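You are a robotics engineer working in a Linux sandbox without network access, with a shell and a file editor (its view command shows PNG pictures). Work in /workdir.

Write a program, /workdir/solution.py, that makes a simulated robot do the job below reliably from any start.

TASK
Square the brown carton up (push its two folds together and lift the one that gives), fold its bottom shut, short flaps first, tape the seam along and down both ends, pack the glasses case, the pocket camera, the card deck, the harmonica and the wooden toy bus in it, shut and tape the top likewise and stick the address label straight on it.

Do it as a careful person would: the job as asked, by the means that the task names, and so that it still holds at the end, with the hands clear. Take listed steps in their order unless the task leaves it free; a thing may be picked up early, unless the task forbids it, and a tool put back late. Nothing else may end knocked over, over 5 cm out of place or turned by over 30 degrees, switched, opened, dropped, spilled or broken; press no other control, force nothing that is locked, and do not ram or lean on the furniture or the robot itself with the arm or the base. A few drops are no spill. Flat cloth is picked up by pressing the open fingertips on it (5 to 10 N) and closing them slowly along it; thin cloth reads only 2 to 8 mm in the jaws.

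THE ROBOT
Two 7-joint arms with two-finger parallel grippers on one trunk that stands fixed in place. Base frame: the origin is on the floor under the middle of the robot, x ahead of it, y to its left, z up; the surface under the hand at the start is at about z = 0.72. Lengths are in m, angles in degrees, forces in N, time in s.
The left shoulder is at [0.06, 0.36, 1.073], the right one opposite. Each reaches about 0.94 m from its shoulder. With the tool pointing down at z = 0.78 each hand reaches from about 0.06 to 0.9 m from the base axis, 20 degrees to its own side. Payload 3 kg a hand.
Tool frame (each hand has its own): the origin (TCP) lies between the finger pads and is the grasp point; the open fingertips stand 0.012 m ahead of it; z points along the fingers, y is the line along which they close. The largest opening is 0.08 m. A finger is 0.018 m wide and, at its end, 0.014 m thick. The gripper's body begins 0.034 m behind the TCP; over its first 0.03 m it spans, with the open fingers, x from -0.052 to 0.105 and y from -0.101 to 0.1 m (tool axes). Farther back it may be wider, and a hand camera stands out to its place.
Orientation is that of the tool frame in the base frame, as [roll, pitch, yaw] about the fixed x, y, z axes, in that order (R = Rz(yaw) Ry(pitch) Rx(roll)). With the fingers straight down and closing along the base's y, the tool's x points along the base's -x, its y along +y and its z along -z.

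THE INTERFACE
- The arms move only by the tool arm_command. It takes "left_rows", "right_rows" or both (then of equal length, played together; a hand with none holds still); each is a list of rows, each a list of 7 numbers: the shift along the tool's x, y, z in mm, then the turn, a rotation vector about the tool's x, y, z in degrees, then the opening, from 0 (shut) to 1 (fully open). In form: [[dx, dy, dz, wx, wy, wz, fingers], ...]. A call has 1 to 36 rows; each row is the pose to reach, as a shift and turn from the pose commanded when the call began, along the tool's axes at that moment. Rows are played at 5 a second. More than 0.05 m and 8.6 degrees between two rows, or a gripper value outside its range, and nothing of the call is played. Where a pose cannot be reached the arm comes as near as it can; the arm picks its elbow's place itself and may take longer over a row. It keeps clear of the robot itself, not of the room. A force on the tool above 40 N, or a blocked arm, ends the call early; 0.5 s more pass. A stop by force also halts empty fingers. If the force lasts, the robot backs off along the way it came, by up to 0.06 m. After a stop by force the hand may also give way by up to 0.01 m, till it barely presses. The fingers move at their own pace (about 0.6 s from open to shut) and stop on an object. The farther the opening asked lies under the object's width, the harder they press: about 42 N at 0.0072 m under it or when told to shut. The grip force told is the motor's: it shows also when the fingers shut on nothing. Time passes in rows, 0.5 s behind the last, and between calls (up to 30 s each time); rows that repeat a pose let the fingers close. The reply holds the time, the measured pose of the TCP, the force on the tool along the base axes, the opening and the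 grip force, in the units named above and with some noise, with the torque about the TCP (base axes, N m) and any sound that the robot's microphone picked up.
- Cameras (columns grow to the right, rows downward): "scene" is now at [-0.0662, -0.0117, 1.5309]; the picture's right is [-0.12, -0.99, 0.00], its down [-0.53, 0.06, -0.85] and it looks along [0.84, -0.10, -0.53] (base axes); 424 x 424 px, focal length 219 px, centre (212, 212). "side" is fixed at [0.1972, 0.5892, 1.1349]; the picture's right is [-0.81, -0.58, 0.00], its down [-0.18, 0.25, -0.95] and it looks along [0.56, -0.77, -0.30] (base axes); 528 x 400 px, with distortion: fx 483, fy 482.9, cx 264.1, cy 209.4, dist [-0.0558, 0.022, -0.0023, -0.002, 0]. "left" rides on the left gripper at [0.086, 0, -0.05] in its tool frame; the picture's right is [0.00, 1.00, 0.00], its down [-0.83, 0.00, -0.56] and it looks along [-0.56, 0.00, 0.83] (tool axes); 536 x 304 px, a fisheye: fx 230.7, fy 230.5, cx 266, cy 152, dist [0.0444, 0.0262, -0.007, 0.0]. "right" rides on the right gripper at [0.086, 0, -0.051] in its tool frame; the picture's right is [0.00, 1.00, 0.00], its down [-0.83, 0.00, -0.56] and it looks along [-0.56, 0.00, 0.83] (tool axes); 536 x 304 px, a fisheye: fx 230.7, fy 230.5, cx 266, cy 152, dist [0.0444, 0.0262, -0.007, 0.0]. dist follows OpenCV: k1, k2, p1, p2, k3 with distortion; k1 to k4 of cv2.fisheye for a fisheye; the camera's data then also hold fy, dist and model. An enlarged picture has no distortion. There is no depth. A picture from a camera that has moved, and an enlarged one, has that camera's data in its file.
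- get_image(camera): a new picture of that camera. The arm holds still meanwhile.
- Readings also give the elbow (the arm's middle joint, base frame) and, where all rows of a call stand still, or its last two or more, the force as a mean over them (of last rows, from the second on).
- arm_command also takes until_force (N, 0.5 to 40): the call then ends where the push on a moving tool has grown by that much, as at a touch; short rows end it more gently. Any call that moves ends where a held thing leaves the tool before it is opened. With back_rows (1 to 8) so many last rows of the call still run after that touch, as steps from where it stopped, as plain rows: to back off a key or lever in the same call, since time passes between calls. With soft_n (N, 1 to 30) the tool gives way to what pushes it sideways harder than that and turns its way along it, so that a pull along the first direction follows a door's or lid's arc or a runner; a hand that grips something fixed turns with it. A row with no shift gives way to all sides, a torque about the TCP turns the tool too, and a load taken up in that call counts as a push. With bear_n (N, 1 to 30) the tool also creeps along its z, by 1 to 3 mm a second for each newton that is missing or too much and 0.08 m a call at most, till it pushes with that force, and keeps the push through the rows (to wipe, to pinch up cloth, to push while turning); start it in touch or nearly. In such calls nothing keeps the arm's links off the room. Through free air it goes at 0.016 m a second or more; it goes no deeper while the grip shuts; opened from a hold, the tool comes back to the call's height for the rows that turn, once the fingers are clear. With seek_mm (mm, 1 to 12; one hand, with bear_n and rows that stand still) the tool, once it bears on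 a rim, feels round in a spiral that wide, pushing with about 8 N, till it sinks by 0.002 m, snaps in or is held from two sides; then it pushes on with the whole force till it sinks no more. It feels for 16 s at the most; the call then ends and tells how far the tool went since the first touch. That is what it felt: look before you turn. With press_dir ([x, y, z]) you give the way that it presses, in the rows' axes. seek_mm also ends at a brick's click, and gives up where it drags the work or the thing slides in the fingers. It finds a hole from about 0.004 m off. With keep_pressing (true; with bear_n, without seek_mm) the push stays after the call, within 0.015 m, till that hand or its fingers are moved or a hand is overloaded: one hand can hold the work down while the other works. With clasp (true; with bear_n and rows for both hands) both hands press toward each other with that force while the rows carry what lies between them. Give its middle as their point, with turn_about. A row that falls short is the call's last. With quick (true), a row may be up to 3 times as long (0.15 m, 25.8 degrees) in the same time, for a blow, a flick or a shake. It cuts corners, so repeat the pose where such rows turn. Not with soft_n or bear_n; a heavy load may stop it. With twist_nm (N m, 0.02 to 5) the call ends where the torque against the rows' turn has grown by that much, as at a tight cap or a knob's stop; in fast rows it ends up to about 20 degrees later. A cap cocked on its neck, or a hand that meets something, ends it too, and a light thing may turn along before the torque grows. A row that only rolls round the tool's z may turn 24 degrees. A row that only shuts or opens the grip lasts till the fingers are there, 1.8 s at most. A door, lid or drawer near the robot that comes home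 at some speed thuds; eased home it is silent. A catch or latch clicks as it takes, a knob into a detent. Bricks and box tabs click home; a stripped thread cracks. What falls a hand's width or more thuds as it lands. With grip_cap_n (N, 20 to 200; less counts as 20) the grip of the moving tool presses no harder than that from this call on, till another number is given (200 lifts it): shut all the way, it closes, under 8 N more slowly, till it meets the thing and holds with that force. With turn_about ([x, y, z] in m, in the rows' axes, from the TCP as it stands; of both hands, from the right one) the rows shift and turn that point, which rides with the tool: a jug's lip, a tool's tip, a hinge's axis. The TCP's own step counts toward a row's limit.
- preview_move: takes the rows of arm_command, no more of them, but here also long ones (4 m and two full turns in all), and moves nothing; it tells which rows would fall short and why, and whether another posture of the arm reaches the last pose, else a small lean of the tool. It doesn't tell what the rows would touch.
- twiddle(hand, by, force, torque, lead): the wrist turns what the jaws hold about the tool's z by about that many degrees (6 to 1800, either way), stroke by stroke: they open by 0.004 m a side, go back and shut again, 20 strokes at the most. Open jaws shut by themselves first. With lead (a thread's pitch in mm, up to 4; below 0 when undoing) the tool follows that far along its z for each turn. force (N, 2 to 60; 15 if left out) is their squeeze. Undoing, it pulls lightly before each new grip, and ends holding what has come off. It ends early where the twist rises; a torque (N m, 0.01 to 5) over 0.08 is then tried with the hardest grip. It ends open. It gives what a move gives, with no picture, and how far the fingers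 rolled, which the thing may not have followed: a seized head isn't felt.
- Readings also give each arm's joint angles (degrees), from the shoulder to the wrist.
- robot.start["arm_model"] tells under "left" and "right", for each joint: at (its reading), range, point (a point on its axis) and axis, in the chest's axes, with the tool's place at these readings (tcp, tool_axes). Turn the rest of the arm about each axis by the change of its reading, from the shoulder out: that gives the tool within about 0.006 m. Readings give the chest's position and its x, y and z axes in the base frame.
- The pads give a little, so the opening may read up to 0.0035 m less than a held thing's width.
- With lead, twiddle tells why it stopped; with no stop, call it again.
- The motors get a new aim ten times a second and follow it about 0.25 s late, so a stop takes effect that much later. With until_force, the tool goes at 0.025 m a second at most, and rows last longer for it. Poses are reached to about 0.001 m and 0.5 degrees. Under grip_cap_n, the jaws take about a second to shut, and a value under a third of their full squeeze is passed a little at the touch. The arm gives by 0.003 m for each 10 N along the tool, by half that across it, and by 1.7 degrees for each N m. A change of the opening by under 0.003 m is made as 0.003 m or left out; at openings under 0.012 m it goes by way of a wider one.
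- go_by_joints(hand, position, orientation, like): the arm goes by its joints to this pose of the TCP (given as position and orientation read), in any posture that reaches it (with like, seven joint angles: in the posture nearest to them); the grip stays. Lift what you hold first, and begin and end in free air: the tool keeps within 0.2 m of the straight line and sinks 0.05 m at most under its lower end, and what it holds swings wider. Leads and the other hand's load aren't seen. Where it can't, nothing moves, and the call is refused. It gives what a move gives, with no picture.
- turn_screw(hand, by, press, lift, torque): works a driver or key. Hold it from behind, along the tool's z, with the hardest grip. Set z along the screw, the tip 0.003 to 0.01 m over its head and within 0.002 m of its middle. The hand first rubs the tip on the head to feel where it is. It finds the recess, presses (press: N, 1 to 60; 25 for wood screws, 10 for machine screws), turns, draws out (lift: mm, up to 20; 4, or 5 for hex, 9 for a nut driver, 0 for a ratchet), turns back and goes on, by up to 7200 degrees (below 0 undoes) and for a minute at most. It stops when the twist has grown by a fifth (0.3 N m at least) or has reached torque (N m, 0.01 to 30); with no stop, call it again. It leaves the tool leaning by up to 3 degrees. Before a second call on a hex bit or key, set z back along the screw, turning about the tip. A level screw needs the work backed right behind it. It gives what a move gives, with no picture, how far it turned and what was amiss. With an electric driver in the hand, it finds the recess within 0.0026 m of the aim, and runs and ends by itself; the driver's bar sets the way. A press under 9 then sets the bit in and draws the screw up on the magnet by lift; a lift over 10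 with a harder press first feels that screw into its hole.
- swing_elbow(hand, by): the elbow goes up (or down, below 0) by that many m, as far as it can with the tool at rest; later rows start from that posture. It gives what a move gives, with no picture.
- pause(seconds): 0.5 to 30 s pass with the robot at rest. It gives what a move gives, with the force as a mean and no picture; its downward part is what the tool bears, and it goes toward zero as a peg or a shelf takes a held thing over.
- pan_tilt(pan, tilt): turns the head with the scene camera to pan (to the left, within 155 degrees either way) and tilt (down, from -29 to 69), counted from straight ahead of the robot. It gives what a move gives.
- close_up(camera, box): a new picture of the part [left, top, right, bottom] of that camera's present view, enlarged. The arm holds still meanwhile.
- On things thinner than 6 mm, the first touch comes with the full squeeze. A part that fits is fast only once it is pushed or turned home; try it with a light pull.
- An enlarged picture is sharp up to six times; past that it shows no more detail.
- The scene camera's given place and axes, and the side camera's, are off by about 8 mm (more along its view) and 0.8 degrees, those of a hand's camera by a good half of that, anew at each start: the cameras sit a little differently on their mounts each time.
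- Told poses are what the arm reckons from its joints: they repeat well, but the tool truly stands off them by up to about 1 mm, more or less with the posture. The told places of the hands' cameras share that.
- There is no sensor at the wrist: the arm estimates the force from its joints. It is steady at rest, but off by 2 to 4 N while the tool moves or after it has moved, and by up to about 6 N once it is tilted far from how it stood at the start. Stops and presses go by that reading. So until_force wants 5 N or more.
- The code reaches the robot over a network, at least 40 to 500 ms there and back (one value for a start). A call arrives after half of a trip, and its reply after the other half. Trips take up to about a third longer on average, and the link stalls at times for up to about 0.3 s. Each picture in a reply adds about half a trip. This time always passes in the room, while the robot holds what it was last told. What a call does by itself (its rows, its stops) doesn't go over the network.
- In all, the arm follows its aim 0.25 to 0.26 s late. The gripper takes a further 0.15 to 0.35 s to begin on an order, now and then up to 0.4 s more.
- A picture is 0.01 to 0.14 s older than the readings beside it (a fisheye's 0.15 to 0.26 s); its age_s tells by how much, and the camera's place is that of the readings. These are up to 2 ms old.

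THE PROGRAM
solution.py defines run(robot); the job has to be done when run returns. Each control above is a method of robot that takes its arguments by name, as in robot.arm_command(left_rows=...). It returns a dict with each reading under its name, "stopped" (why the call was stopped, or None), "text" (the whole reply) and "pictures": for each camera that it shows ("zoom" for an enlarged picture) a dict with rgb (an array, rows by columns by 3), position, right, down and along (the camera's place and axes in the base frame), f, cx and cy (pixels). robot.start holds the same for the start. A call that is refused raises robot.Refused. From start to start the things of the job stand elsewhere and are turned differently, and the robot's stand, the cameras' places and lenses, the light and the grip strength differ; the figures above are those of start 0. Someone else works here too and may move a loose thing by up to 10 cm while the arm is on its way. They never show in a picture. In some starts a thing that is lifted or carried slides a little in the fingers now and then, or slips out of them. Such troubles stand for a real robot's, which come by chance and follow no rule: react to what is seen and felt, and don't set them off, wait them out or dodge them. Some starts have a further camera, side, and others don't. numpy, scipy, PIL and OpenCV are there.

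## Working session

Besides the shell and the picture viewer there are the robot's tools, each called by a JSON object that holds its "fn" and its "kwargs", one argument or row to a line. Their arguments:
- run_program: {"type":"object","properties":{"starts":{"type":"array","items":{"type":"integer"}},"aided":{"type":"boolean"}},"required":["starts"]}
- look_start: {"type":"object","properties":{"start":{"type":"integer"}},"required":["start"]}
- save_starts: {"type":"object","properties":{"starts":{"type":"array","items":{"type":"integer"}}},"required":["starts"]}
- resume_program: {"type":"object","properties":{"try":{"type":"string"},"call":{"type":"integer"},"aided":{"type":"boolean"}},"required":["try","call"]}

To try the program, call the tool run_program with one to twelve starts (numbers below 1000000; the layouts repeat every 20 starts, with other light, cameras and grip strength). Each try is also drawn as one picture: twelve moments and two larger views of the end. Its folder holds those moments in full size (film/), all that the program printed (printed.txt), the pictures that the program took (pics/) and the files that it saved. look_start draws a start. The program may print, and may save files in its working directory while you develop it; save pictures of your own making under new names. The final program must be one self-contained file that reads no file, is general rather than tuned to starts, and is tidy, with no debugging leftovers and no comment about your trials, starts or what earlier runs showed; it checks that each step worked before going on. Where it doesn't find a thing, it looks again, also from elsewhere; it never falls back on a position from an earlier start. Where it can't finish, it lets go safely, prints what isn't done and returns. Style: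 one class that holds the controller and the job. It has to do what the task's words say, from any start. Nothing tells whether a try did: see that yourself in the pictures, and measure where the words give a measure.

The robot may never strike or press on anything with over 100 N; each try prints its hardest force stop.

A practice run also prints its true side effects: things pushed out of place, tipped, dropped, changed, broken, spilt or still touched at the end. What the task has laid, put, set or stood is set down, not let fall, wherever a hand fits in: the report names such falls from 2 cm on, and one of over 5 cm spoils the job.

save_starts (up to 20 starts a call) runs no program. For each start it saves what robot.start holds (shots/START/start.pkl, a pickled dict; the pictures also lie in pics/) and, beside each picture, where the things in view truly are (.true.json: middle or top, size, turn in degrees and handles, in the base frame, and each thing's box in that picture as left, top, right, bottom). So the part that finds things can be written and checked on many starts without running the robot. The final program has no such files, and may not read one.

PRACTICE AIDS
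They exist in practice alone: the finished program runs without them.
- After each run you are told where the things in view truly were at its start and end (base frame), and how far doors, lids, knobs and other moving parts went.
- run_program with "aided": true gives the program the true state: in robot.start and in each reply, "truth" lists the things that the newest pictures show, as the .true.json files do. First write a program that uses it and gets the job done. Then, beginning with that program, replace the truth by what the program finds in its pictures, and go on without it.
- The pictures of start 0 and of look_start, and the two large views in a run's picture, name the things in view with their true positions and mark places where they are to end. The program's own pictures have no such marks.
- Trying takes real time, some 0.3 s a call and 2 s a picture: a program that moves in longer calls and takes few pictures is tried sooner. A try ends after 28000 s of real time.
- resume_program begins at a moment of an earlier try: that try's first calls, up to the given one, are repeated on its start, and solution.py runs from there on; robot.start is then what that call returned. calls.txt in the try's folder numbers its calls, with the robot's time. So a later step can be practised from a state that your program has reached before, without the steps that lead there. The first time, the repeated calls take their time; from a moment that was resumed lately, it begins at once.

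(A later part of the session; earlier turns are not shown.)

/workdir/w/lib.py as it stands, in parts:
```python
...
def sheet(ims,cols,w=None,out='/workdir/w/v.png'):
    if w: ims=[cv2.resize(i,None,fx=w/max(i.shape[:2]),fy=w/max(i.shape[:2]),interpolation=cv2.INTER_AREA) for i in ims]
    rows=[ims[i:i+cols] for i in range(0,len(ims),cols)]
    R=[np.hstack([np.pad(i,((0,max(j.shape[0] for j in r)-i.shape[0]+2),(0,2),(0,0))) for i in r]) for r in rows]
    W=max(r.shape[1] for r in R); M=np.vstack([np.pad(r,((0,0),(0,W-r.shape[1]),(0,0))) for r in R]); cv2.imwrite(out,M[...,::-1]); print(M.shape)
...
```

```bash
cd /workdir; cat w/src/c_vision.py; grep -n "def held_label" -A25 w/src/*.py; for s in $(seq 100 111); do echo $s $(ls runs/091_start$s/pics/*.png | tail -8 | xargs -n1 basename); done
```

```text
# ------------------------------------------------------------------------------------------ vision

def make_view(camera, picture):
    """A picture with its camera's data, and how green each pixel is."""
    rgb = picture["rgb"].astype(np.float32)
    smooth = cv2.GaussianBlur(rgb, (0, 0), 0.8)
    green = (smooth[..., 1] - smooth[..., [0, 2]].max(-1)) / (smooth[..., 1] + 12)
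    level = np.median(green[green > 0.08]) if np.mean(green > 0.08) > 0.01 else 0.2
    return dict(camera=camera, rgb=rgb, green=np.clip(green / level * 1.6 - 0.2, 0, 1).astype(np.float32),
                eye=np.array(picture["position"], float),
                axes=np.column_stack([picture["right"], picture["down"], picture["along"]]),
                focal=np.array([picture["f"], picture.get("fy", picture["f"])]),
                centre=np.array([picture["cx"], picture["cy"]]) - 0.5,
                dist=picture["dist"] if picture.get("model") == "fisheye" else None, blind=[])


def corrected(view, error):
    """The view with its camera shifted and turned along its own axes."""
    turn = Rotation.from_rotvec(error[3:], degrees=True).as_matrix()
    return dict(view, eye=view["eye"] + view["axes"] @ error[:3], axes=view["axes"] @ turn)


def project(view, points):
    ray = (points - view["eye"]) @ view["axes"]
    if view["dist"] is None:
        return view["centre"] + view["focal"] * ray[..., :2] / np.maximum(ray[..., 2:], 1e-3)
    radius = np.linalg.norm(ray[..., :2], axis=-1, keepdims=True) + 1e-12
    angle = np.minimum(np.arctan2(radius, ray[..., 2:]), 1.6)
    bent = angle * (1 + sum(k * angle ** (2 * i + 2) for i, k in enumerate(view["dist"])))
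    return view["centre"] + view["focal"] * ray[..., :2] * bent / radius


def in_picture(view, pixels, margin=0):
    height, width = view["green"].shape
    inside = np.all((pixels >= margin) & (pixels <= [width - 1 - margin, height - 1 - margin]), -1)
    if view["dist"] is not None:
        inside &= np.linalg.norm(pixels - view["centre"], axis=-1) < 1.1 * view["focal"][0]
    return inside


def lookup(image, pixels):
    pixels = pixels.astype(np.float32)
    return cv2.remap(image, pixels[..., 0], pixels[..., 1], cv2.INTER_LINEAR, borderMode=cv2.BORDER_REPLICATE)


def corners_of(bodies):
    return np.vstack([solid.reshape(-1, 3) for body in bodies for solid in body])


def outline(view, bodies, others=(), spacing=0.005):
    """Points on the visible outlines of bodies, each of which is a list of solids of one colour.

    A point is given by two indices into the stacked corners, its fraction of the way between them, the
    outward direction across the line of sight, and the number of its body.
    """
    eye, found, first = view["eye"], [], 0
    solids = [(number, solid) for number, body in enumerate(bodies) for solid in body]
    for number, solid in solids:
        n = solid.shape[1]
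        normals, offsets = faces(solid)
        front = normals @ eye > offsets
        for k in range(n):
            j = (k + 1) % n
            for a, b, f, g in ((k, j, k, n), (n + k, n + j, k, n + 1), (j, n + j, k, j)):
                if front[f] != front[g]:
                    found.append((first + a, first + b, number, *(normals[f] + normals[g])))
        first += 2 * n
    found = np.array(found)
    corners, ends = corners_of(bodies), found[:, :2].astype(int)
    counts = (np.linalg.norm(corners[ends[:, 1]] - corners[ends[:, 0]], axis=1) / spacing + 0.25).astype(int)
    fraction = np.concatenate([(np.arange(c) + 0.5) / max(c, 1) for c in counts])[:, None]
    found, ends = np.repeat(found, counts, 0), np.repeat(ends, counts, 0)
    run = corners[ends[:, 1]] - corners[ends[:, 0]]
    points = corners[ends[:, 0]] + run * fraction
    sight = unit(points - eye)
    out = unit(np.cross(run, sight))
    out *= np.sign(np.sum(out * found[:, 3:], 1))[:, None]
    keep = in_picture(view, project(view, points), 4)
    for number, solid in solids + [(-1, solid) for solid in [*others, *view["blind"]]]:
        depth = np.where(found[:, 2:3] == number, 0.012, -0.012)
        for beside in (0.0005, 0.004):
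            keep &= ~hides(solid, eye, points + out * beside + sight * depth)
    return dict(ends=ends[keep], fraction=fraction[keep], points=points[keep], out=out[keep],
                along=unit(run[keep]), body=found[keep, 2].astype(int))


def edge_strength(view, line, offsets):
    """Colour contrast and the rise in green, outward across outline points, at offsets in pixels."""
    pixels = project(view, line["points"])
    along = unit(project(view, line["points"] + line["along"] * 1e-4) - pixels)
    normal = along[:, ::-1] * [1, -1]
    gain = np.sum((project(view, line["points"] + line["out"] * 1e-4) - pixels) * normal, 1) / 1e-4
    normal *= np.sign(gain)[:, None]
    track = pixels[:, None] + normal[:, None] * offsets[:, None]

    def sample(image, shift):
        return sum(lookup(image, track + (normal * shift + along * s)[:, None]) for s in (-1.2, 0, 1.2)) / 3

    inner, outer = sample(view["rgb"], -0.9), sample(view["rgb"], 0.9)
    contrast = np.linalg.norm(outer - inner, axis=-1) / (np.linalg.norm(outer + inner, axis=-1) / 2 + 100)
    return pixels, normal, np.abs(gain), contrast, sample(view["green"], 2.5) - sample(view["green"], -2.5)


def match(view, line, reach, polarity, plain):
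    """The likeliest edge within reach of each outline point, with a weight for it."""
    distance = np.linalg.norm(line["points"] - view["eye"], axis=1)
    span = np.maximum(reach * view["focal"][0] / distance, 2.0)
    offsets = np.arange(-np.ceil(span.max()) - 1, np.ceil(span.max()) + 1.1, 0.5)
    pixels, normal, gain, contrast, rise = edge_strength(view, line, offsets)
    trust = np.clip(rise * polarity[:, None], 0, 1) + plain
    peak = (contrast >= np.roll(contrast, 1, 1)) & (contrast > np.roll(contrast, -1, 1))
    score = np.sqrt(contrast) * trust * peak * np.clip(1 - 0.6 * (offsets / span[:, None]) ** 2, 0, 1)
    score[np.abs(offsets) > span[:, None]] = 0
    rows, best = np.arange(len(pixels)), np.clip(score.argmax(1), 1, len(offsets) - 2)
    before, here, after = (contrast[rows, best + k] for k in (-1, 0, 1))
    offset = offsets[best] + np.clip(0.25 * (before - after) / (before - 2 * here + after - 1e-9), -0.5, 0.5)
    weight = (score[rows, best] > 0) * np.minimum(trust[rows, best], 1) * np.clip(here / 0.08 - 0.25, 0, 1)
    return dict(line, normal=normal, target=pixels + normal * offset[:, None], weight=weight, gain=gain)


def fit(views, model, guess, spread, reaches, others=(), plain=0.0, lens=None, inside_green=0):
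    """Move the model's parameters till its outlines lie on edges in the views.

    spread tells how far each parameter may be off, reaches how far edges are sought in each round,
    plain what an edge counts that has no green behind it. lens(values, view) gives a view whose camera
    depends on the parameters. The first inside_green bodies are green themselves. Returns the values
    and the length of outline, as a share of the visible one, that met an edge.
    """
    guess, spread = np.array(guess, float), np.array(spread, float)
    lens = lens or (lambda values, view: view)
    values, share = guess.copy(), 0.0
    for reach in reaches:
        bodies, matches = model(values), []
        for view in views:
            line = outline(lens(values, view), bodies, others)
            if len(line["points"]):
                polarity = np.where(line["body"] < inside_green, -1, 1)
                matches.append((view, match(lens(values, view), line, reach, polarity, plain)))
        if not matches:
            return values, 0.0
        weight = np.concatenate([m["weight"] for _, m in matches])
        gain = np.concatenate([m["gain"] for _, m in matches])

        def misses(trial):
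            corners, found = corners_of(model(trial)), []
            for view, m in matches:
                points = corners[m["ends"][:, 0]] * (1 - m["fraction"]) + corners[m["ends"][:, 1]] * m["fraction"]
                found.append(np.sum((project(lens(trial, view), points) - m["target"]) * m["normal"], 1))
            return np.concatenate(found)

        miss = misses(values)
        slopes = np.column_stack([(misses(values + step) - miss) / 0.01 for step in np.diag(spread * 0.01)])
        scale, change = np.maximum(reach * gain / 3, 0.6), np.zeros(len(guess))
        for _ in range(8):
            trust = 0.3 * weight / (1 + ((miss + slopes @ change) / scale) ** 2) ** 2 / scale ** 2
            normal = slopes.T @ (slopes * trust[:, None]) + np.eye(len(guess))
            change = np.linalg.solve(normal, -slopes.T @ (trust * miss) - (values - guess) / spread)
        values = values + change * spread
        close = np.abs(miss + slopes @ change) < np.maximum(0.002 * gain, 1.0)
        share = float(np.mean(close * (weight > 0.15)))
    return values, share


def plan_of(views, centre, reach, z, layers, cell, others=()):
    """Layers of each view laid onto a level grid; not a number where the view doesn't show the place."""
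    xs, ys = (np.arange(c - r, c + r, cell) for c, r in zip(centre[:2], np.broadcast_to(reach, 2)))
    grid = np.stack([*np.meshgrid(xs, ys, indexing="ij"), np.full((len(xs), len(ys)), z)], -1)
    plans = []
    for view in views:
        pixels = project(view, grid)
        seen = in_picture(view, pixels)
        for solid in [*view["blind"], *others]:
            seen[seen] = ~hides(solid, view["eye"], grid[seen])
        plans.append([np.where(seen, lookup(layer, pixels), np.nan) for layer in layers(view)])
    return grid, np.array(plans)


def mean_plan(*arguments):
    grid, plans = plan_of(*arguments)
    return grid, np.nansum(plans, 0) / np.maximum(np.sum(~np.isnan(plans), 0), 1)


def best_place(grid, inside, around, length, width, angles, rim=0.012, disc=(0, 0, 0)):
    """The place and angle of a shape with the most of inside under it and of around about it, and its score.

    The shape is a rectangle, with a disc (x, y, radius) joined to it.
    """
    cell = grid[1, 0, 0] - grid[0, 0, 0]
    half = int((max(np.hypot(length, width) / 2, np.hypot(*disc[:2]) + disc[2]) + 1.5 * rim) / cell) + 1
    x, y = np.mgrid[-half:half + 1, -half:half + 1] * cell
    best = (-np.inf,)
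    for angle in angles:
        u, v = x * cos(angle) + y * sin(angle), y * cos(angle) - x * sin(angle)
        beyond = np.minimum(np.maximum(np.abs(u) - length / 2, np.abs(v) - width / 2),
                            np.hypot(u - disc[0], v - disc[1]) - disc[2])
        score = sum(cv2.filter2D(layer.astype(np.float32), -1, (mask / mask.sum()).astype(np.float32),
                                 borderType=cv2.BORDER_CONSTANT)
                    for layer, mask in ((inside, (beyond < 0) * (1 + 3.0 * (beyond > -rim))),
                                        (around, (beyond > 0) & (beyond < rim))))
        k = np.unravel_index(score.argmax(), score.shape)
        best = max(best, (float(score[k]), grid[k][0], grid[k][1], angle))
    return np.array(best[1:]), best[0]


def colour_layer(view, colour):
    """How well each pixel has a colour, from 0 to 1."""
    plain = {"green": view["green"], "not green": 1 - view["green"], "light": view["rgb"].min(-1) / 255}
    if colour in plain:
        return plain[colour]
    rgb = cv2.GaussianBlur(view["rgb"], (0, 0), 1.0)
    red, green, blue = rgb.transpose(2, 0, 1)
    top = rgb.max(-1) + 12
    excess = {"red": (red - np.maximum(green, blue) - np.maximum(green - blue, 0) / 2) / top - 0.14,
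              "blue": (blue - np.maximum(red, green)) / top - 0.1,
              "yellow": (np.minimum(red, green) - blue - np.abs(red - green)) / top - 0.08,
              "grey": 0.32 - (rgb.max(-1) - rgb.min(-1)) / top,
              "dark": 0.65 - top / 267}[colour]
    return np.clip(excess / 0.16, 0, 1) * (1 - view["green"])


def find_board(views, z):
    """The work board's x, y, direction, depth and length, or None."""
    grid, (green,) = mean_plan(views, (0.75, 0.0), (0.45, 1.0), z,
                               lambda view: [view["green"] * view["rgb"][..., 1]], 0.005)
    mask = cv2.morphologyEx((green > max(0.4 * np.percentile(green, 97), 30)).astype(np.uint8), cv2.MORPH_OPEN,
                            np.ones((3, 3)))
    count, labels, stats, _ = cv2.connectedComponentsWithStats(cv2.dilate(mask, np.ones((13, 13))))
    if count < 2:
        return None
    points = grid[(labels == 1 + stats[1:, cv2.CC_STAT_AREA].argmax()) & (mask > 0)]
    (x, y), sides, angle = cv2.minAreaRect(points[:, :2].astype(np.float32))
    return np.array([x, y, wrap(angle + 90 * (sides[0] > sides[1])), *sorted(sides)]) if max(sides) > 0.6 else None


def calibrate(views, board, floor):
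    """Fit the board, the flat carton and the cameras' errors together.

    Returns the board's values and height, the carton's values, the errors and the share that agrees.
    """
    grid, (green,) = mean_plan(views, board, (0.25, 0.5), floor + 0.008, lambda view: [view["green"]], 0.004)
    flat, _ = best_place(grid, 1 - green, green, 2 * (CREASE_LONG + FLAP), 2 * (HALF_LONG + HALF_SHORT),
                         board[2] + np.arange(-30, 31, 3))

    def model(values):
        return [placed([block(values[3], values[4], -0.009, 0)], at(values, values[5]), rz(values[2])),
                carton_body("lying", [*values[6:9], 2.0], values[5])]

    def errors(values):
        return dict(zip(CAMERAS, values[9:].reshape(3, 6)))

    spread = np.r_[0.02, 0.02, 2, 0.02, 0.02, 0.02, 0.02, 0.02, 3, np.repeat([0.005, 0.5, 0.005, 0.5, 0.012, 0.8], 3)]
    values, share = fit(views, model, np.r_[board, floor + 0.005, flat, np.zeros(18)], spread,
                        (0.025, 0.018, 0.012, 0.008, 0.005, 0.003, 0.002), inside_green=1,
                        lens=lambda values, view: corrected(view, errors(values)[view["camera"]]))
    return values[:5], values[5], np.r_[values[6:9], 2.0, np.zeros(4)], errors(values), share


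def find_thing(views, name, centre, reach, floor, others):
    """The place (x, y, direction) of one of the goods, the gun or the label near a centre, or None."""
    def plan(z, *colours):
        return mean_plan(views, centre, reach, floor + z, lambda view: [colour_layer(view, c) for c in colours],
                         0.003, others)

    if name == "tape gun":
        grid, (red,) = plan(0.05, "red")
        handle, score = best_place(grid, 1.6 * red, -1.6 * red, 0.125, 0.024, range(-180, 180, 5),
                                   disc=(0.123, 0.0273, 0.038))
        guess, plain = np.r_[handle[:2] + 0.0395 * heading(handle[2])[:2], handle[2]], 0.4
    elif name == "label":
        grid, (dark, grey, light) = plan(LABEL_HEIGHT, "dark", "grey", "light")
        guess, score = best_place(grid, grey + 2 * light - 1, grey * dark - 2 * light, LABEL_LENGTH, LABEL_WIDTH,
                                  range(-40, 41, 4))
        plain = 1.0
    else:
        length, width, height = GOODS[name]["size"]
        grid, (green, other, colour) = plan(height * 0.85, "green", "not green", GOODS[name]["colour"])
        guess, score = best_place(grid, colour + other - green - 1, green - colour, length, width, range(0, 180, 6))
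        plain = 0.3
    starts = [(guess, (0.01, 0.006, 0.004, 0.0025))]
    if np.linalg.norm(guess[:2] - centre[:2]) < 0.015 and abs(wrap(guess[2] - centre[2])) < 12:
        starts.append((np.r_[centre[:2], wrap(centre[2], guess[2])], (0.004, 0.003, 0.0025)))
    place, share = max((fit(views, lambda values: thing_bodies(name, values, floor), start, (0.01, 0.01, 5), reaches,
                            others, plain) for start, reaches in starts), key=lambda result: result[1])
    return place if share * score > 0.6 else None


def flap_angles(views, form, values, floor, others):
    """For each upper flap in turn, the angle at which its free edges show best and no board shows through it."""
    values, angles, steps = values.copy(), np.arange(-70.0, 101, 2), np.linspace(0.05, 0.95, 10)
    spots = np.array([(s, 1) for s in np.linspace(0.03, 0.97, 20)] + [(e, s) for e in (0, 1) for s in steps[3:]]
                     + list(product(steps[1::2], (0.55, 0.85))))
    edge = np.arange(len(spots)) < 34
    for flap in (0, 2, 1, 3):
        if flap % 2 and values[[4, 6]].min() > 60:
            values[4 + flap] = 90
            continue
        solids = carton_body(form, values, floor)
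        rings = np.mean(placed([flap_solid(values[3], flap, 1, angle) for angle in angles],
                               at(values, floor + MIDDLE[form]), rz(values[2])), 1)
        run, reach = rings[:, 1:2] - rings[:, :1], rings[:, 3:] - rings[:, :1]
        points = rings[:, :1] + run * spots[:, :1] + reach * spots[:, 1:]
        along = unit(np.where(spots[:, 1:] == 1, run, reach)).reshape(-1, 3)
        points, score = points.reshape(-1, 3), -np.minimum(np.abs(angles - values[4 + flap]) / 8, 3)
        for view in views:
            sight = unit(points - view["eye"])
            seen = in_picture(view, project(view, points), 4)
            for solid in solids[:3 * flap + 1] + solids[3 * flap + 2:] + [*others, *view["blind"]]:
                seen &= ~hides(solid, view["eye"], points - sight * 0.004)
            line = dict(points=points, along=along, out=unit(np.cross(along, sight)))
            offsets = np.linspace(-1, 1, 7) * 0.003 * view["focal"][0] / np.linalg.norm(points[0] - view["eye"])
            pixels, _, _, contrast, _ = edge_strength(view, line, offsets)
            sharp = np.clip(contrast * (1 - 0.4 * np.linspace(-1, 1, 7) ** 2) / 0.08, 0, 1).max(1) - 0.55
            green = lookup(view["green"], pixels[None])[0]
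            score += (seen * np.where(np.tile(edge, len(angles)), sharp, -2 * green)).reshape(len(angles), -1).sum(1)
        values[4 + flap] = angles[score.argmax()]
    return values


def fit_carton(views, form, guess, floor, others):
    """The carton's values (see carton_body) near a guess, and how much of its outline agrees with the views."""
    def model(values):
        return [carton_body(form, values, floor)]

    def refine(values):
        return fit(views, model, values, (0.01, 0.01, 3, 3, 3, 3, 3, 3), (0.006, 0.004, 0.003), others, 0.3)

    rough, _ = fit(views, model, guess, (0.02, 0.02, 5, 4, 2, 2, 2, 2), (0.02, 0.012, 0.007), others, 0.15)
    if form == "lying":
        return refine(rough)
    kept, sought = refine(rough), refine(flap_angles(views, form, rough, floor, others))
    return sought if sought[1] > kept[1] + 0.01 else kept


def footprint(views, form, guess, reach, floor):
    """The guess, moved to where the carton hides the board."""
    grid, plans = plan_of(views, guess, reach, floor + 0.004, lambda view: [view["green"]], 0.004)
    free = np.nan_to_num(plans[:, 0]).max(0)
    if form == "lying":
        size = 2 * (CREASE_LONG + FLAP), 2 * (HALF_LONG + HALF_SHORT * max(cos(guess[3]), 0) ** 3 + CARD)
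    else:
        size = 2 * (HALF_LONG + CARD), 2 * (HALF_SHORT + CARD)
    place, _ = best_place(grid, -2 * free, free, *size, guess[2] + np.arange(-87, 90, 3), 0.016)
    return np.r_[place, guess[3:]]


def patch(view, image, centre, u, v):
    """The mean of a view's image over a patch that spans u and v either way from its centre."""
    steps = np.linspace(-1, 1, 9)[:, None]
    return lookup(image, project(view, centre + steps[:, None] * u + steps * v)).mean((0, 1))


def stripe(view, centre, along, across):
    """By what part the colour about a point of the seam stands out from that on both sides of it."""
    left, first, second, right = (np.log(patch(view, view["rgb"], centre + across * aside, along * 0.006,
                                               across * 0.005) + 3) for aside in (-0.04, -0.011, 0.011, 0.04))
    steps = np.array([first - left, second - right])
    return float(np.maximum(steps.min(0), -steps.max(0)).max())
w/src/b_geom.py:176:def held_label(values):
w/src/b_geom.py-177-    """The label's three panels in the tool's axes. values: slide along x and z, turn about y, sag at two folds."""
w/src/b_geom.py-178-    corner, solids = np.array([-LABEL_PINCH - LABEL_WIDTH / 2, 0, -0.007]), []
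w/src/b_geom.py-179-    for sag in np.cumsum([0, *values[3:]]):
w/src/b_geom.py-180-        across, through, along = rx(-sag).T
w/src/b_geom.py-181-        solids.append(slab(corner, across * LABEL_WIDTH, along * LABEL_LENGTH / 3, through * 0.0005))
w/src/b_geom.py-182-        corner = corner + along * LABEL_LENGTH / 3
w/src/b_geom.py-183-    return placed(solids, np.array([values[0], 0, values[1]]), ry(values[2]))
w/src/b_geom.py-184-
w/src/b_geom.py-185-
w/src/b_geom.py-186-def carton_body(form, values, floor):
w/src/b_geom.py-187-    """The carton's solids. values: x, y, direction, corner angle and the four upper flaps' angles."""
w/src/b_geom.py-188-    if form == "lying":
w/src/b_geom.py-189-        turn = rz(values[2]) @ np.array([[0, 0, -1.0], [-1, 0, 0], [0, 1, 0]])
w/src/b_geom.py-190-        return placed(carton_solids(values[3]), at(values, floor + CARD + HALF_SHORT * sin(values[3])), turn)
w/src/b_geom.py-191-    solids = carton_solids(values[3], values[4:8], 90 if form == "upright" else 0)
w/src/b_geom.py-192-    return placed(solids, at(values, floor + MIDDLE[form]), rz(values[2]))
w/src/b_geom.py-193-
w/src/b_geom.py-194-
w/src/b_geom.py-195-def obstacle(name, place, floor):
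w/src/b_geom.py-196-    """The room that a thing takes up; the label's includes its feeder."""
w/src/b_geom.py-197-    if name == "tape gun":
w/src/b_geom.py-198-        solids = [block(0.135, 0.03, 0, 0.046, x=-0.04), block(0.03, 0.05, 0, 0.058, 0.022, 0.014),
w/src/b_geom.py-199-                  block(0.11, 0.11, 0, 0.058, 0.0835, 0.0273, bevel=0.031), block(0.13, 0.085, 0, 0.058, 0.14, -0.008)]
w/src/b_geom.py-200-    elif name == "label":
w/src/b_geom.py-201-        overhang = ((-0.059, 0.001), (-0.059, -0.001), (-0.048, -0.012), (0, -0.012), (0, 0.001))
100 666_zoom.png 670_right.png 674_right.png 685_left.png 686_zoom.png 719_left.png 720_right.png 721_zoom.png
101 561_zoom.png 565_right.png 568_right.png 579_left.png 580_zoom.png 611_left.png 612_right.png 613_zoom.png
102 554_zoom.png 558_right.png 561_right.png 572_left.png 573_zoom.png 606_left.png 607_right.png 608_zoom.png
103 699_right.png 702_left.png 703_right.png 706_left.png 707_right.png 720_left.png 721_right.png 722_zoom.png
104 563_zoom.png 567_right.png 570_right.png 581_left.png 582_zoom.png 617_left.png 618_right.png 619_zoom.png
105 751_right.png 754_left.png 755_right.png 759_left.png 760_right.png 772_left.png 773_right.png 774_zoom.png
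106 589_zoom.png 594_right.png 597_right.png 608_left.png 609_zoom.png 640_left.png 641_right.png 642_zoom.png
107 684_right.png 687_left.png 688_right.png 691_left.png 692_right.png 705_left.png 706_right.png 707_zoom.png
108 564_zoom.png 568_right.png 571_right.png 582_left.png 583_zoom.png 614_left.png 615_right.png 616_zoom.png
109 549_zoom.png 553_right.png 556_right.png 568_left.png 569_zoom.png 599_left.png 600_right.png 601_zoom.png
110 616_zoom.png 620_right.png 623_right.png 635_left.png 636_zoom.png 668_left.png 669_right.png 670_zoom.png
111 694_right.png 697_left.png 698_right.png 701_left.png 702_right.png 715_left.png 716_right.png 717_zoom.png
```

```bash
cd /workdir; cat > w/t27.py <<'EOF'
exec(open('/workdir/w/lib.py').read())
import json,os
def held_files(d):
    fs=sorted(glob.glob(d+'/pics/*.png')); out=[]
    for a,b in zip(fs,fs[1:]):
        if a.endswith('_left.png') and b.endswith('_zoom.png'): out.append((a,b))
    return out
if __name__=='__main__':
  ims=[]
  for s in range(100,112):
    p=held_files('/workdir/runs/091_start%d'%s); print(s,[os.path.basename(a) for a,b in p])
    a,b=p[-1] if len(p)==1 else [x for x in p][0]
    ims+= [cv2.imread(a)[...,::-1],cv2.imread(b)[...,::-1]]
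  sheet(ims,6,w=300)
EOF
python w/t27.py; cat runs/091_start103/pics/552_left.json; cat runs/091_start103/printed.txt | tail -20
```

```text
100 ['685_left.png']
101 ['579_left.png']
102 ['572_left.png']
103 ['552_left.png']
104 ['581_left.png']
105 ['605_left.png']
106 ['608_left.png']
107 ['538_left.png']
108 ['582_left.png']
109 ['568_left.png']
110 ['635_left.png']
111 ['548_left.png']
(1208, 1812, 3)
{"position": [0.7515, 0.0677, 0.9995], "right": [0.9901, -0.1399, -0.0012], "down": [-0.0553, -0.3994, 0.915], "along": [-0.1284, -0.906, -0.4032], "f": 230.7, "cx": 266.0, "cy": 152.0, "fy": 230.5, "dist": [0.0444, 0.0262, -0.007, 0.0], "model": "fisheye", "age_s": 0.235}Trying again: the label is not in the fingers
Trying again: the label is not in sight
Trying again: the label is not in sight
Trying again: the label is not in sight
Gave up (the label is not in sight). Not done: stick the label on; take the hands away.
```

View /workdir/w/v.png

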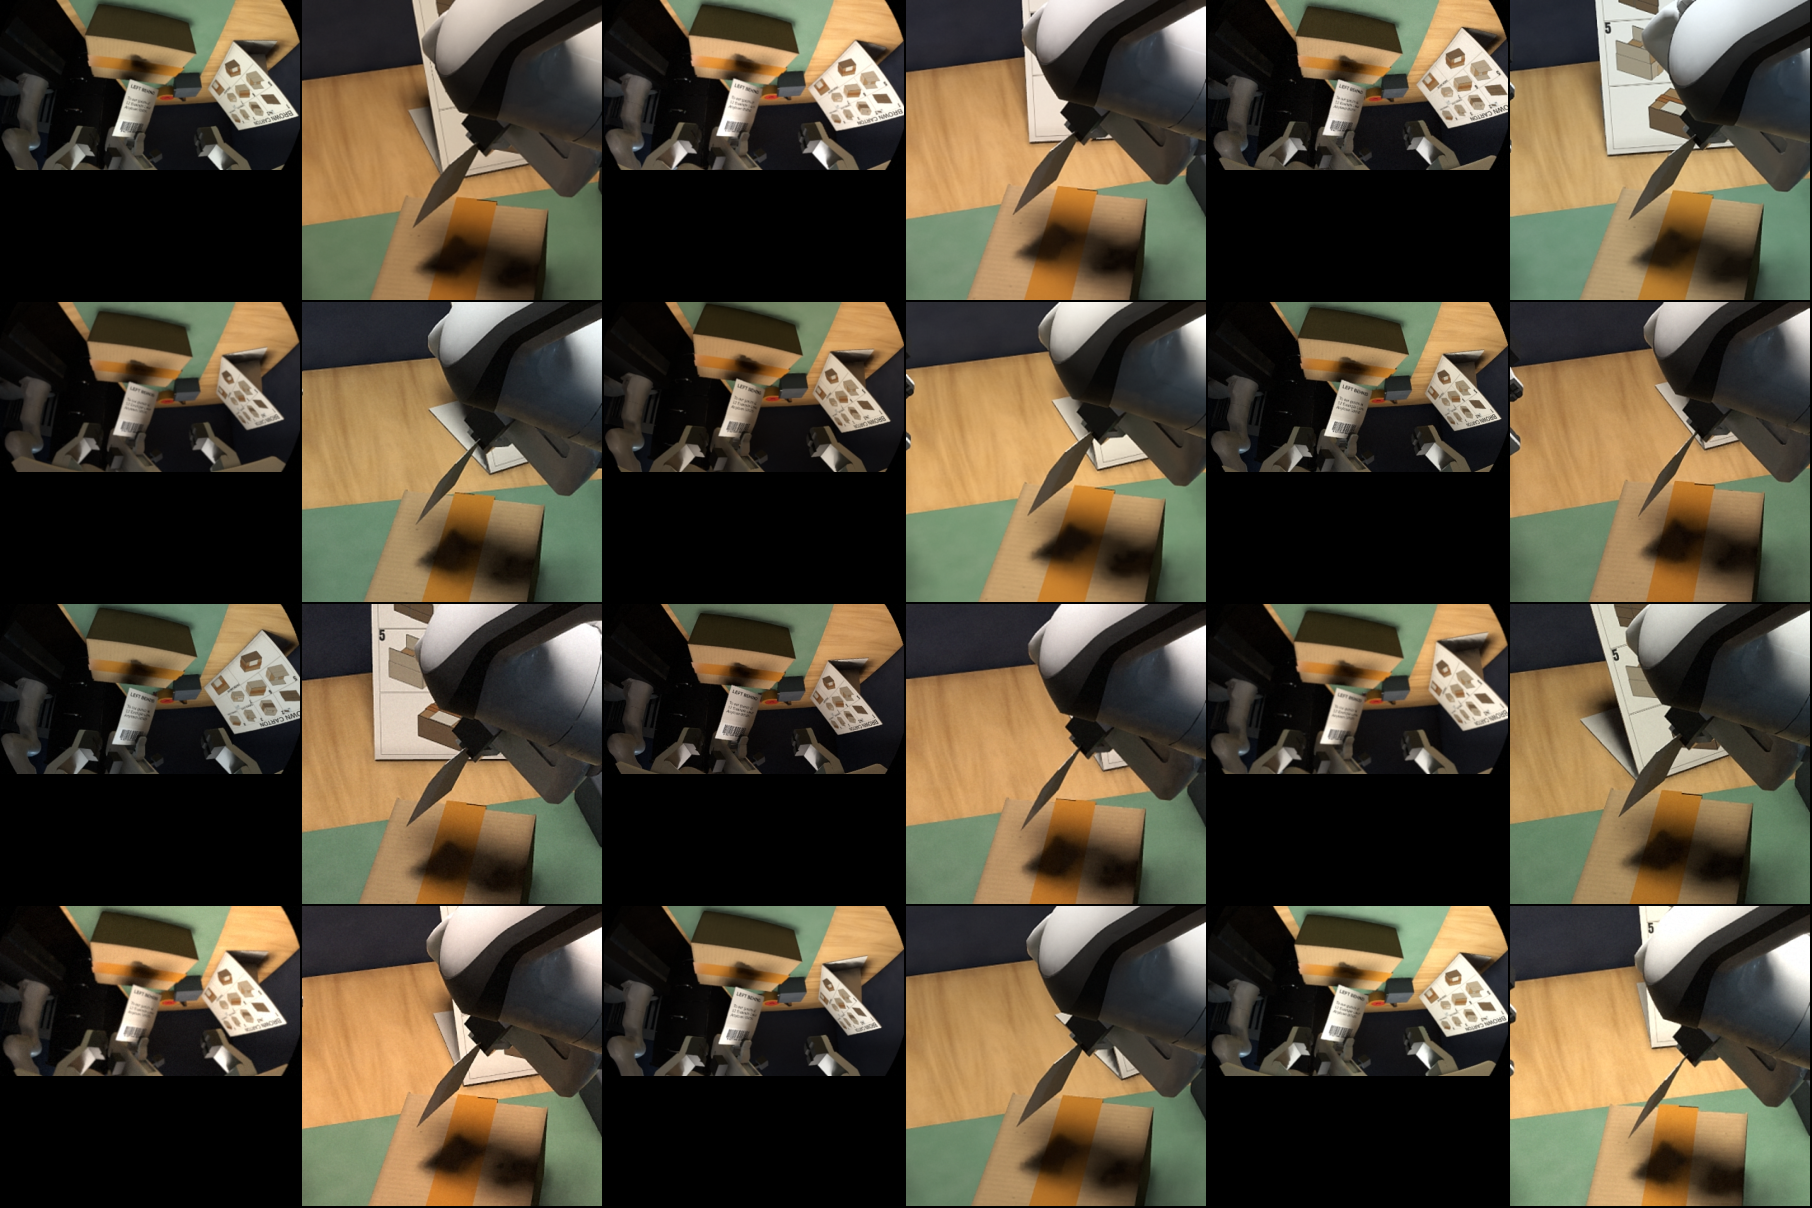

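```bash
cd /workdir; ls runs/091_start103/pics | head -40 | tr '\n' ' '; cat runs/091_start103/pics/553_zoom.json; echo; grep -n "def within_reach" -A14 w/src/b_geom.py; grep -n "def grasp_turn" -A6 w/src/b_geom.py; grep -n "def hand_solids" -A16 w/src/b_geom.py; sed -n 337,378p w/src/d_job.py; cat w/src/a_head.py
```

```text
000_left.json 000_left.png 000_right.json 000_right.png 000_scene.json 000_scene.png 000_side.json 000_side.png 006_scene.json 006_scene.png 007_zoom.json 007_zoom.png 010_left.json 010_left.png 011_right.json 011_right.png 015_left.json 015_left.png 016_right.json 016_right.png 020_left.json 020_left.png 021_right.json 021_right.png 024_left.json 024_left.png 025_right.json 025_right.png 030_left.json 030_left.png 031_right.json 031_right.png 032_zoom.json 032_zoom.png 055_left.json 055_left.png 056_right.json 056_right.png 057_zoom.json 057_zoom.png {"position": [-0.0753, -0.022, 1.5142], "right": [-0.2403, -0.9707, 0.0], "down": [-0.6506, 0.1611, -0.7422], "along": [0.7204, -0.1783, -0.6702], "f": 1346.0, "cx": 248.7, "cy": 383.2, "age_s": 0.041}
263:def within_reach(hand, pose):
264-    """The pose, drawn toward the robot as far as the arm's length asks."""
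265-    position, turn, opening = pose
266-    while stretch(hand, position, turn) > 0.695:
267-        position = position + 0.01 * unit(at(shoulder(hand), position[2]) - position)
268-    return position, turn, opening
269-
270-
271-def split_turn(hand, turn):
272-    """A hand's orientation as its lean from upright (a rotation vector) and a yaw within its wrist's range."""
273-    axis = np.cross(-UP, turn[:, 2])
274-    lean = axis / max(np.linalg.norm(axis), 1e-12) * np.degrees(np.arctan2(np.linalg.norm(axis), -turn[2, 2]))
275-    level = about(lean, -1) @ turn @ DOWN
276-    return np.r_[lean, wrap(np.degrees(np.arctan2(level[1, 0], level[0, 0])), -30 * SIDE[hand], 360)]
277-
283:def grasp_turn(direction, tilt=0.0, lean=0.0):
284-    """A hand with its camera opposite a direction, tilted toward that direction and leaning across it."""
285-    return rz(direction) @ rx(lean) @ ry(tilt) @ DOWN
286-
287-
288-def touching(point, normal, turn, press=0.0, opening=0.0):
289-    """The pose in which the fingertips lie on a surface, pressed into it by a distance."""
133:def hand_solids(opening):
134-    """A hand in its tool's axes: two fingers, body, the bulge behind it, camera and wrist."""
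135-    gap = opening * 0.04
136-    fingers = [np.array([[(x, side * (gap + y), z) for y, z in
137-                          ((0, 0.012), (0.014, 0.012), (0.024, -0.012), (0.024, -0.034), (0, -0.034))]
138-                         for x in (-0.01, 0.01)]) for side in (-1, 1)]
139-    camera = np.array([[(x, y, z) for x, z in ((0.096, -0.05), (0.105, -0.068), (0.07, -0.11), (0.02, -0.11),
140-                                               (0.02, -0.06), (0.07, -0.04))] for y in (-0.022, 0.022)])
141-    return fingers + [block(0.044, 0.2, -0.11, -0.034), block(0.032, 0.05, -0.085, -0.044, x=-0.036),
142-                      camera, block(0.09, 0.09, -0.26, -0.108, bevel=0.026)]
143-
144-
145-def edge_points(solids):
146-    points = []
147-    for low, high in solids:
148-        for a, b in zip(np.vstack([low, low, high]), np.vstack([high, np.roll(low, 1, 0), np.roll(high, 1, 0)])):
149-            points.append(np.linspace(a, b, int(np.linalg.norm(b - a) / 0.012) + 2))
    def carton_top(self):
        return self.floor + (2 * WALL_SHORT if self.form == "lying" else MIDDLE[self.form] + CREASE_LONG + FLAP)

    def crease(self, height=CREASE_LONG):
        """The point over the carton's middle that is level with its upper creases."""
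        return at(self.carton, self.floor + MIDDLE[self.form] + height)

    def viewpoint(self, hand, farther=0.0):
        offset = np.array([-0.02 - farther, (0.17 + farther) * SIDE[hand], 0.1 + farther])
        return at(self.carton, self.carton_top()) + offset, rz((400 * farther - 90) * SIDE[hand]) @ DOWN, 1.0

    def see_carton(self):
        """Look at the carton with both hands and the head, and bring its form and values up to date."""
        for farther in (0.0, 0.07):
            self.move(*[within_reach(hand, self.viewpoint(hand, farther)) for hand in HANDS])
            for hand in HANDS:
                self.raise_elbow(hand)
            self.settle()
            views = [self.look(hand) for hand in HANDS]
            views.append(self.look("scene", at(self.carton, self.floor + 0.1), 0.56 + 3 * farther))
            if self.judge_carton(views):
                return views
        raise RuntimeError("the carton can't be made out")

    def judge_carton(self, views):
        """Fit the carton as it is expected, else wherever it hides the board; returns whether it was found."""
        others, form = self.obstacles(), self.form
        values, share = fit_carton(views, form, self.carton, self.floor, others)
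        guesses = [(self.form, self.carton), self.last_seen]
        if self.last_seen[0] == "lying":
            guesses += [("lying", np.r_[self.last_seen[1][:3], corner, 0, 0, 0, 0])
                        for corner in (2, *range(12, 100, 14))]
        for other, guess in guesses:
            if share < 0.72:
                start = footprint(views, other, guess, 0.34, self.floor)
                trial, better = fit_carton(views, other, start, self.floor, others)
                if better > share + (0.02 if other == form else 0.1):
                    form, values, share = other, trial, better
        if share > 0.52:
            self.form, self.carton, self.last_seen = form, values, (form, values.copy())
        return share > 0.52

"""Make up a carton, pack it, tape it and label it with two arms.

Things are found by fitting simple solids to their outlines against the green work board. The same
fit first calibrates the cameras. Lengths are in m, angles in degrees, forces in N.
"""
from contextlib import suppress
from functools import lru_cache
from itertools import product

import cv2
import numpy as np
from scipy.spatial.transform import Rotation

HANDS, CAMERAS, SIDE = ("left", "right"), ("left", "right", "scene"), {"left": 1, "right": -1}
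UP = np.array([0.0, 0.0, 1.0])
DOWN = np.diag([-1.0, 1.0, -1.0])

# The carton: half its inner length and width, its card, its flaps, and half a wall's height at a
# long and at a short flap's crease.
HALF_LONG, HALF_SHORT, CARD, FLAP = 0.11, 0.08, 0.0035, 0.081
CREASE_LONG, CREASE_SHORT = 0.0505, 0.0465
WALL_LONG, WALL_SHORT = HALF_LONG + CARD / 2, HALF_SHORT + CARD / 2

# How high the carton's middle is when it stands on open flaps and on its shut bottom; how high it is clasped.
MIDDLE = {"inverted": CREASE_LONG + FLAP, "upright": CREASE_LONG + CARD / 2}
CLASP_HEIGHT = 0.111

# Where the arms work best on the carton (x, y, direction of its length).
FOLD_PLACE, TAPE_PLACE = (0.68, -0.13, 90.0), (0.688, -0.187, -22.5)
FLIP_PLACE, PACK_PLACE = (0.69, -0.14, -12.0), (0.684, -0.22, 90.0)

# The goods in packing order: size, colour, the grasp's height and greatest sideways lean, then how each
# is laid in the carton: the hand's lean (it is pushed to that end afterwards) and the grasp's height.
GOODS = {
    "card deck": dict(size=(0.087, 0.056, 0.02), colour="blue", grasp=0.019, lean=8, tip=25, laid=0.031),
    "pocket camera": dict(size=(0.092, 0.053, 0.02), colour="grey", grasp=0.019, lean=8, tip=-24, laid=0.035),
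    "glasses case": dict(size=(0.143, 0.053, 0.034), colour="red", grasp=0.02, lean=12, tip=0, laid=0.02),
    "toy bus": dict(size=(0.088, 0.031, 0.034), colour="yellow", grasp=0.029, lean=20, tip=0, laid=0.063),
    "harmonica": dict(size=(0.099, 0.025, 0.017), colour="grey", grasp=0.018, lean=8, tip=0, laid=0.086),
}
THINGS = ("tape gun", "label", "glasses case", "card deck", "toy bus", "pocket camera", "harmonica")

# The tape gun on its side, x along its handle: where it is gripped, and its roller from there. At the
# carton's near end the wrist has room only if the gun heads at least GUN_NEAR_HEADING.
GUN_GRIP, GUN_GRIP_HEIGHT, GUN_ROLLER = 0.005, 0.0275, np.array([0.185, -0.034, 0.0015])
GUN_NEAR_HEADING = -18.0

# The label, its height on the feeder, and how far beside its middle it is pinched.
LABEL_LENGTH, LABEL_WIDTH, LABEL_HEIGHT, LABEL_PINCH = 0.114, 0.076, 0.075, 0.022
```

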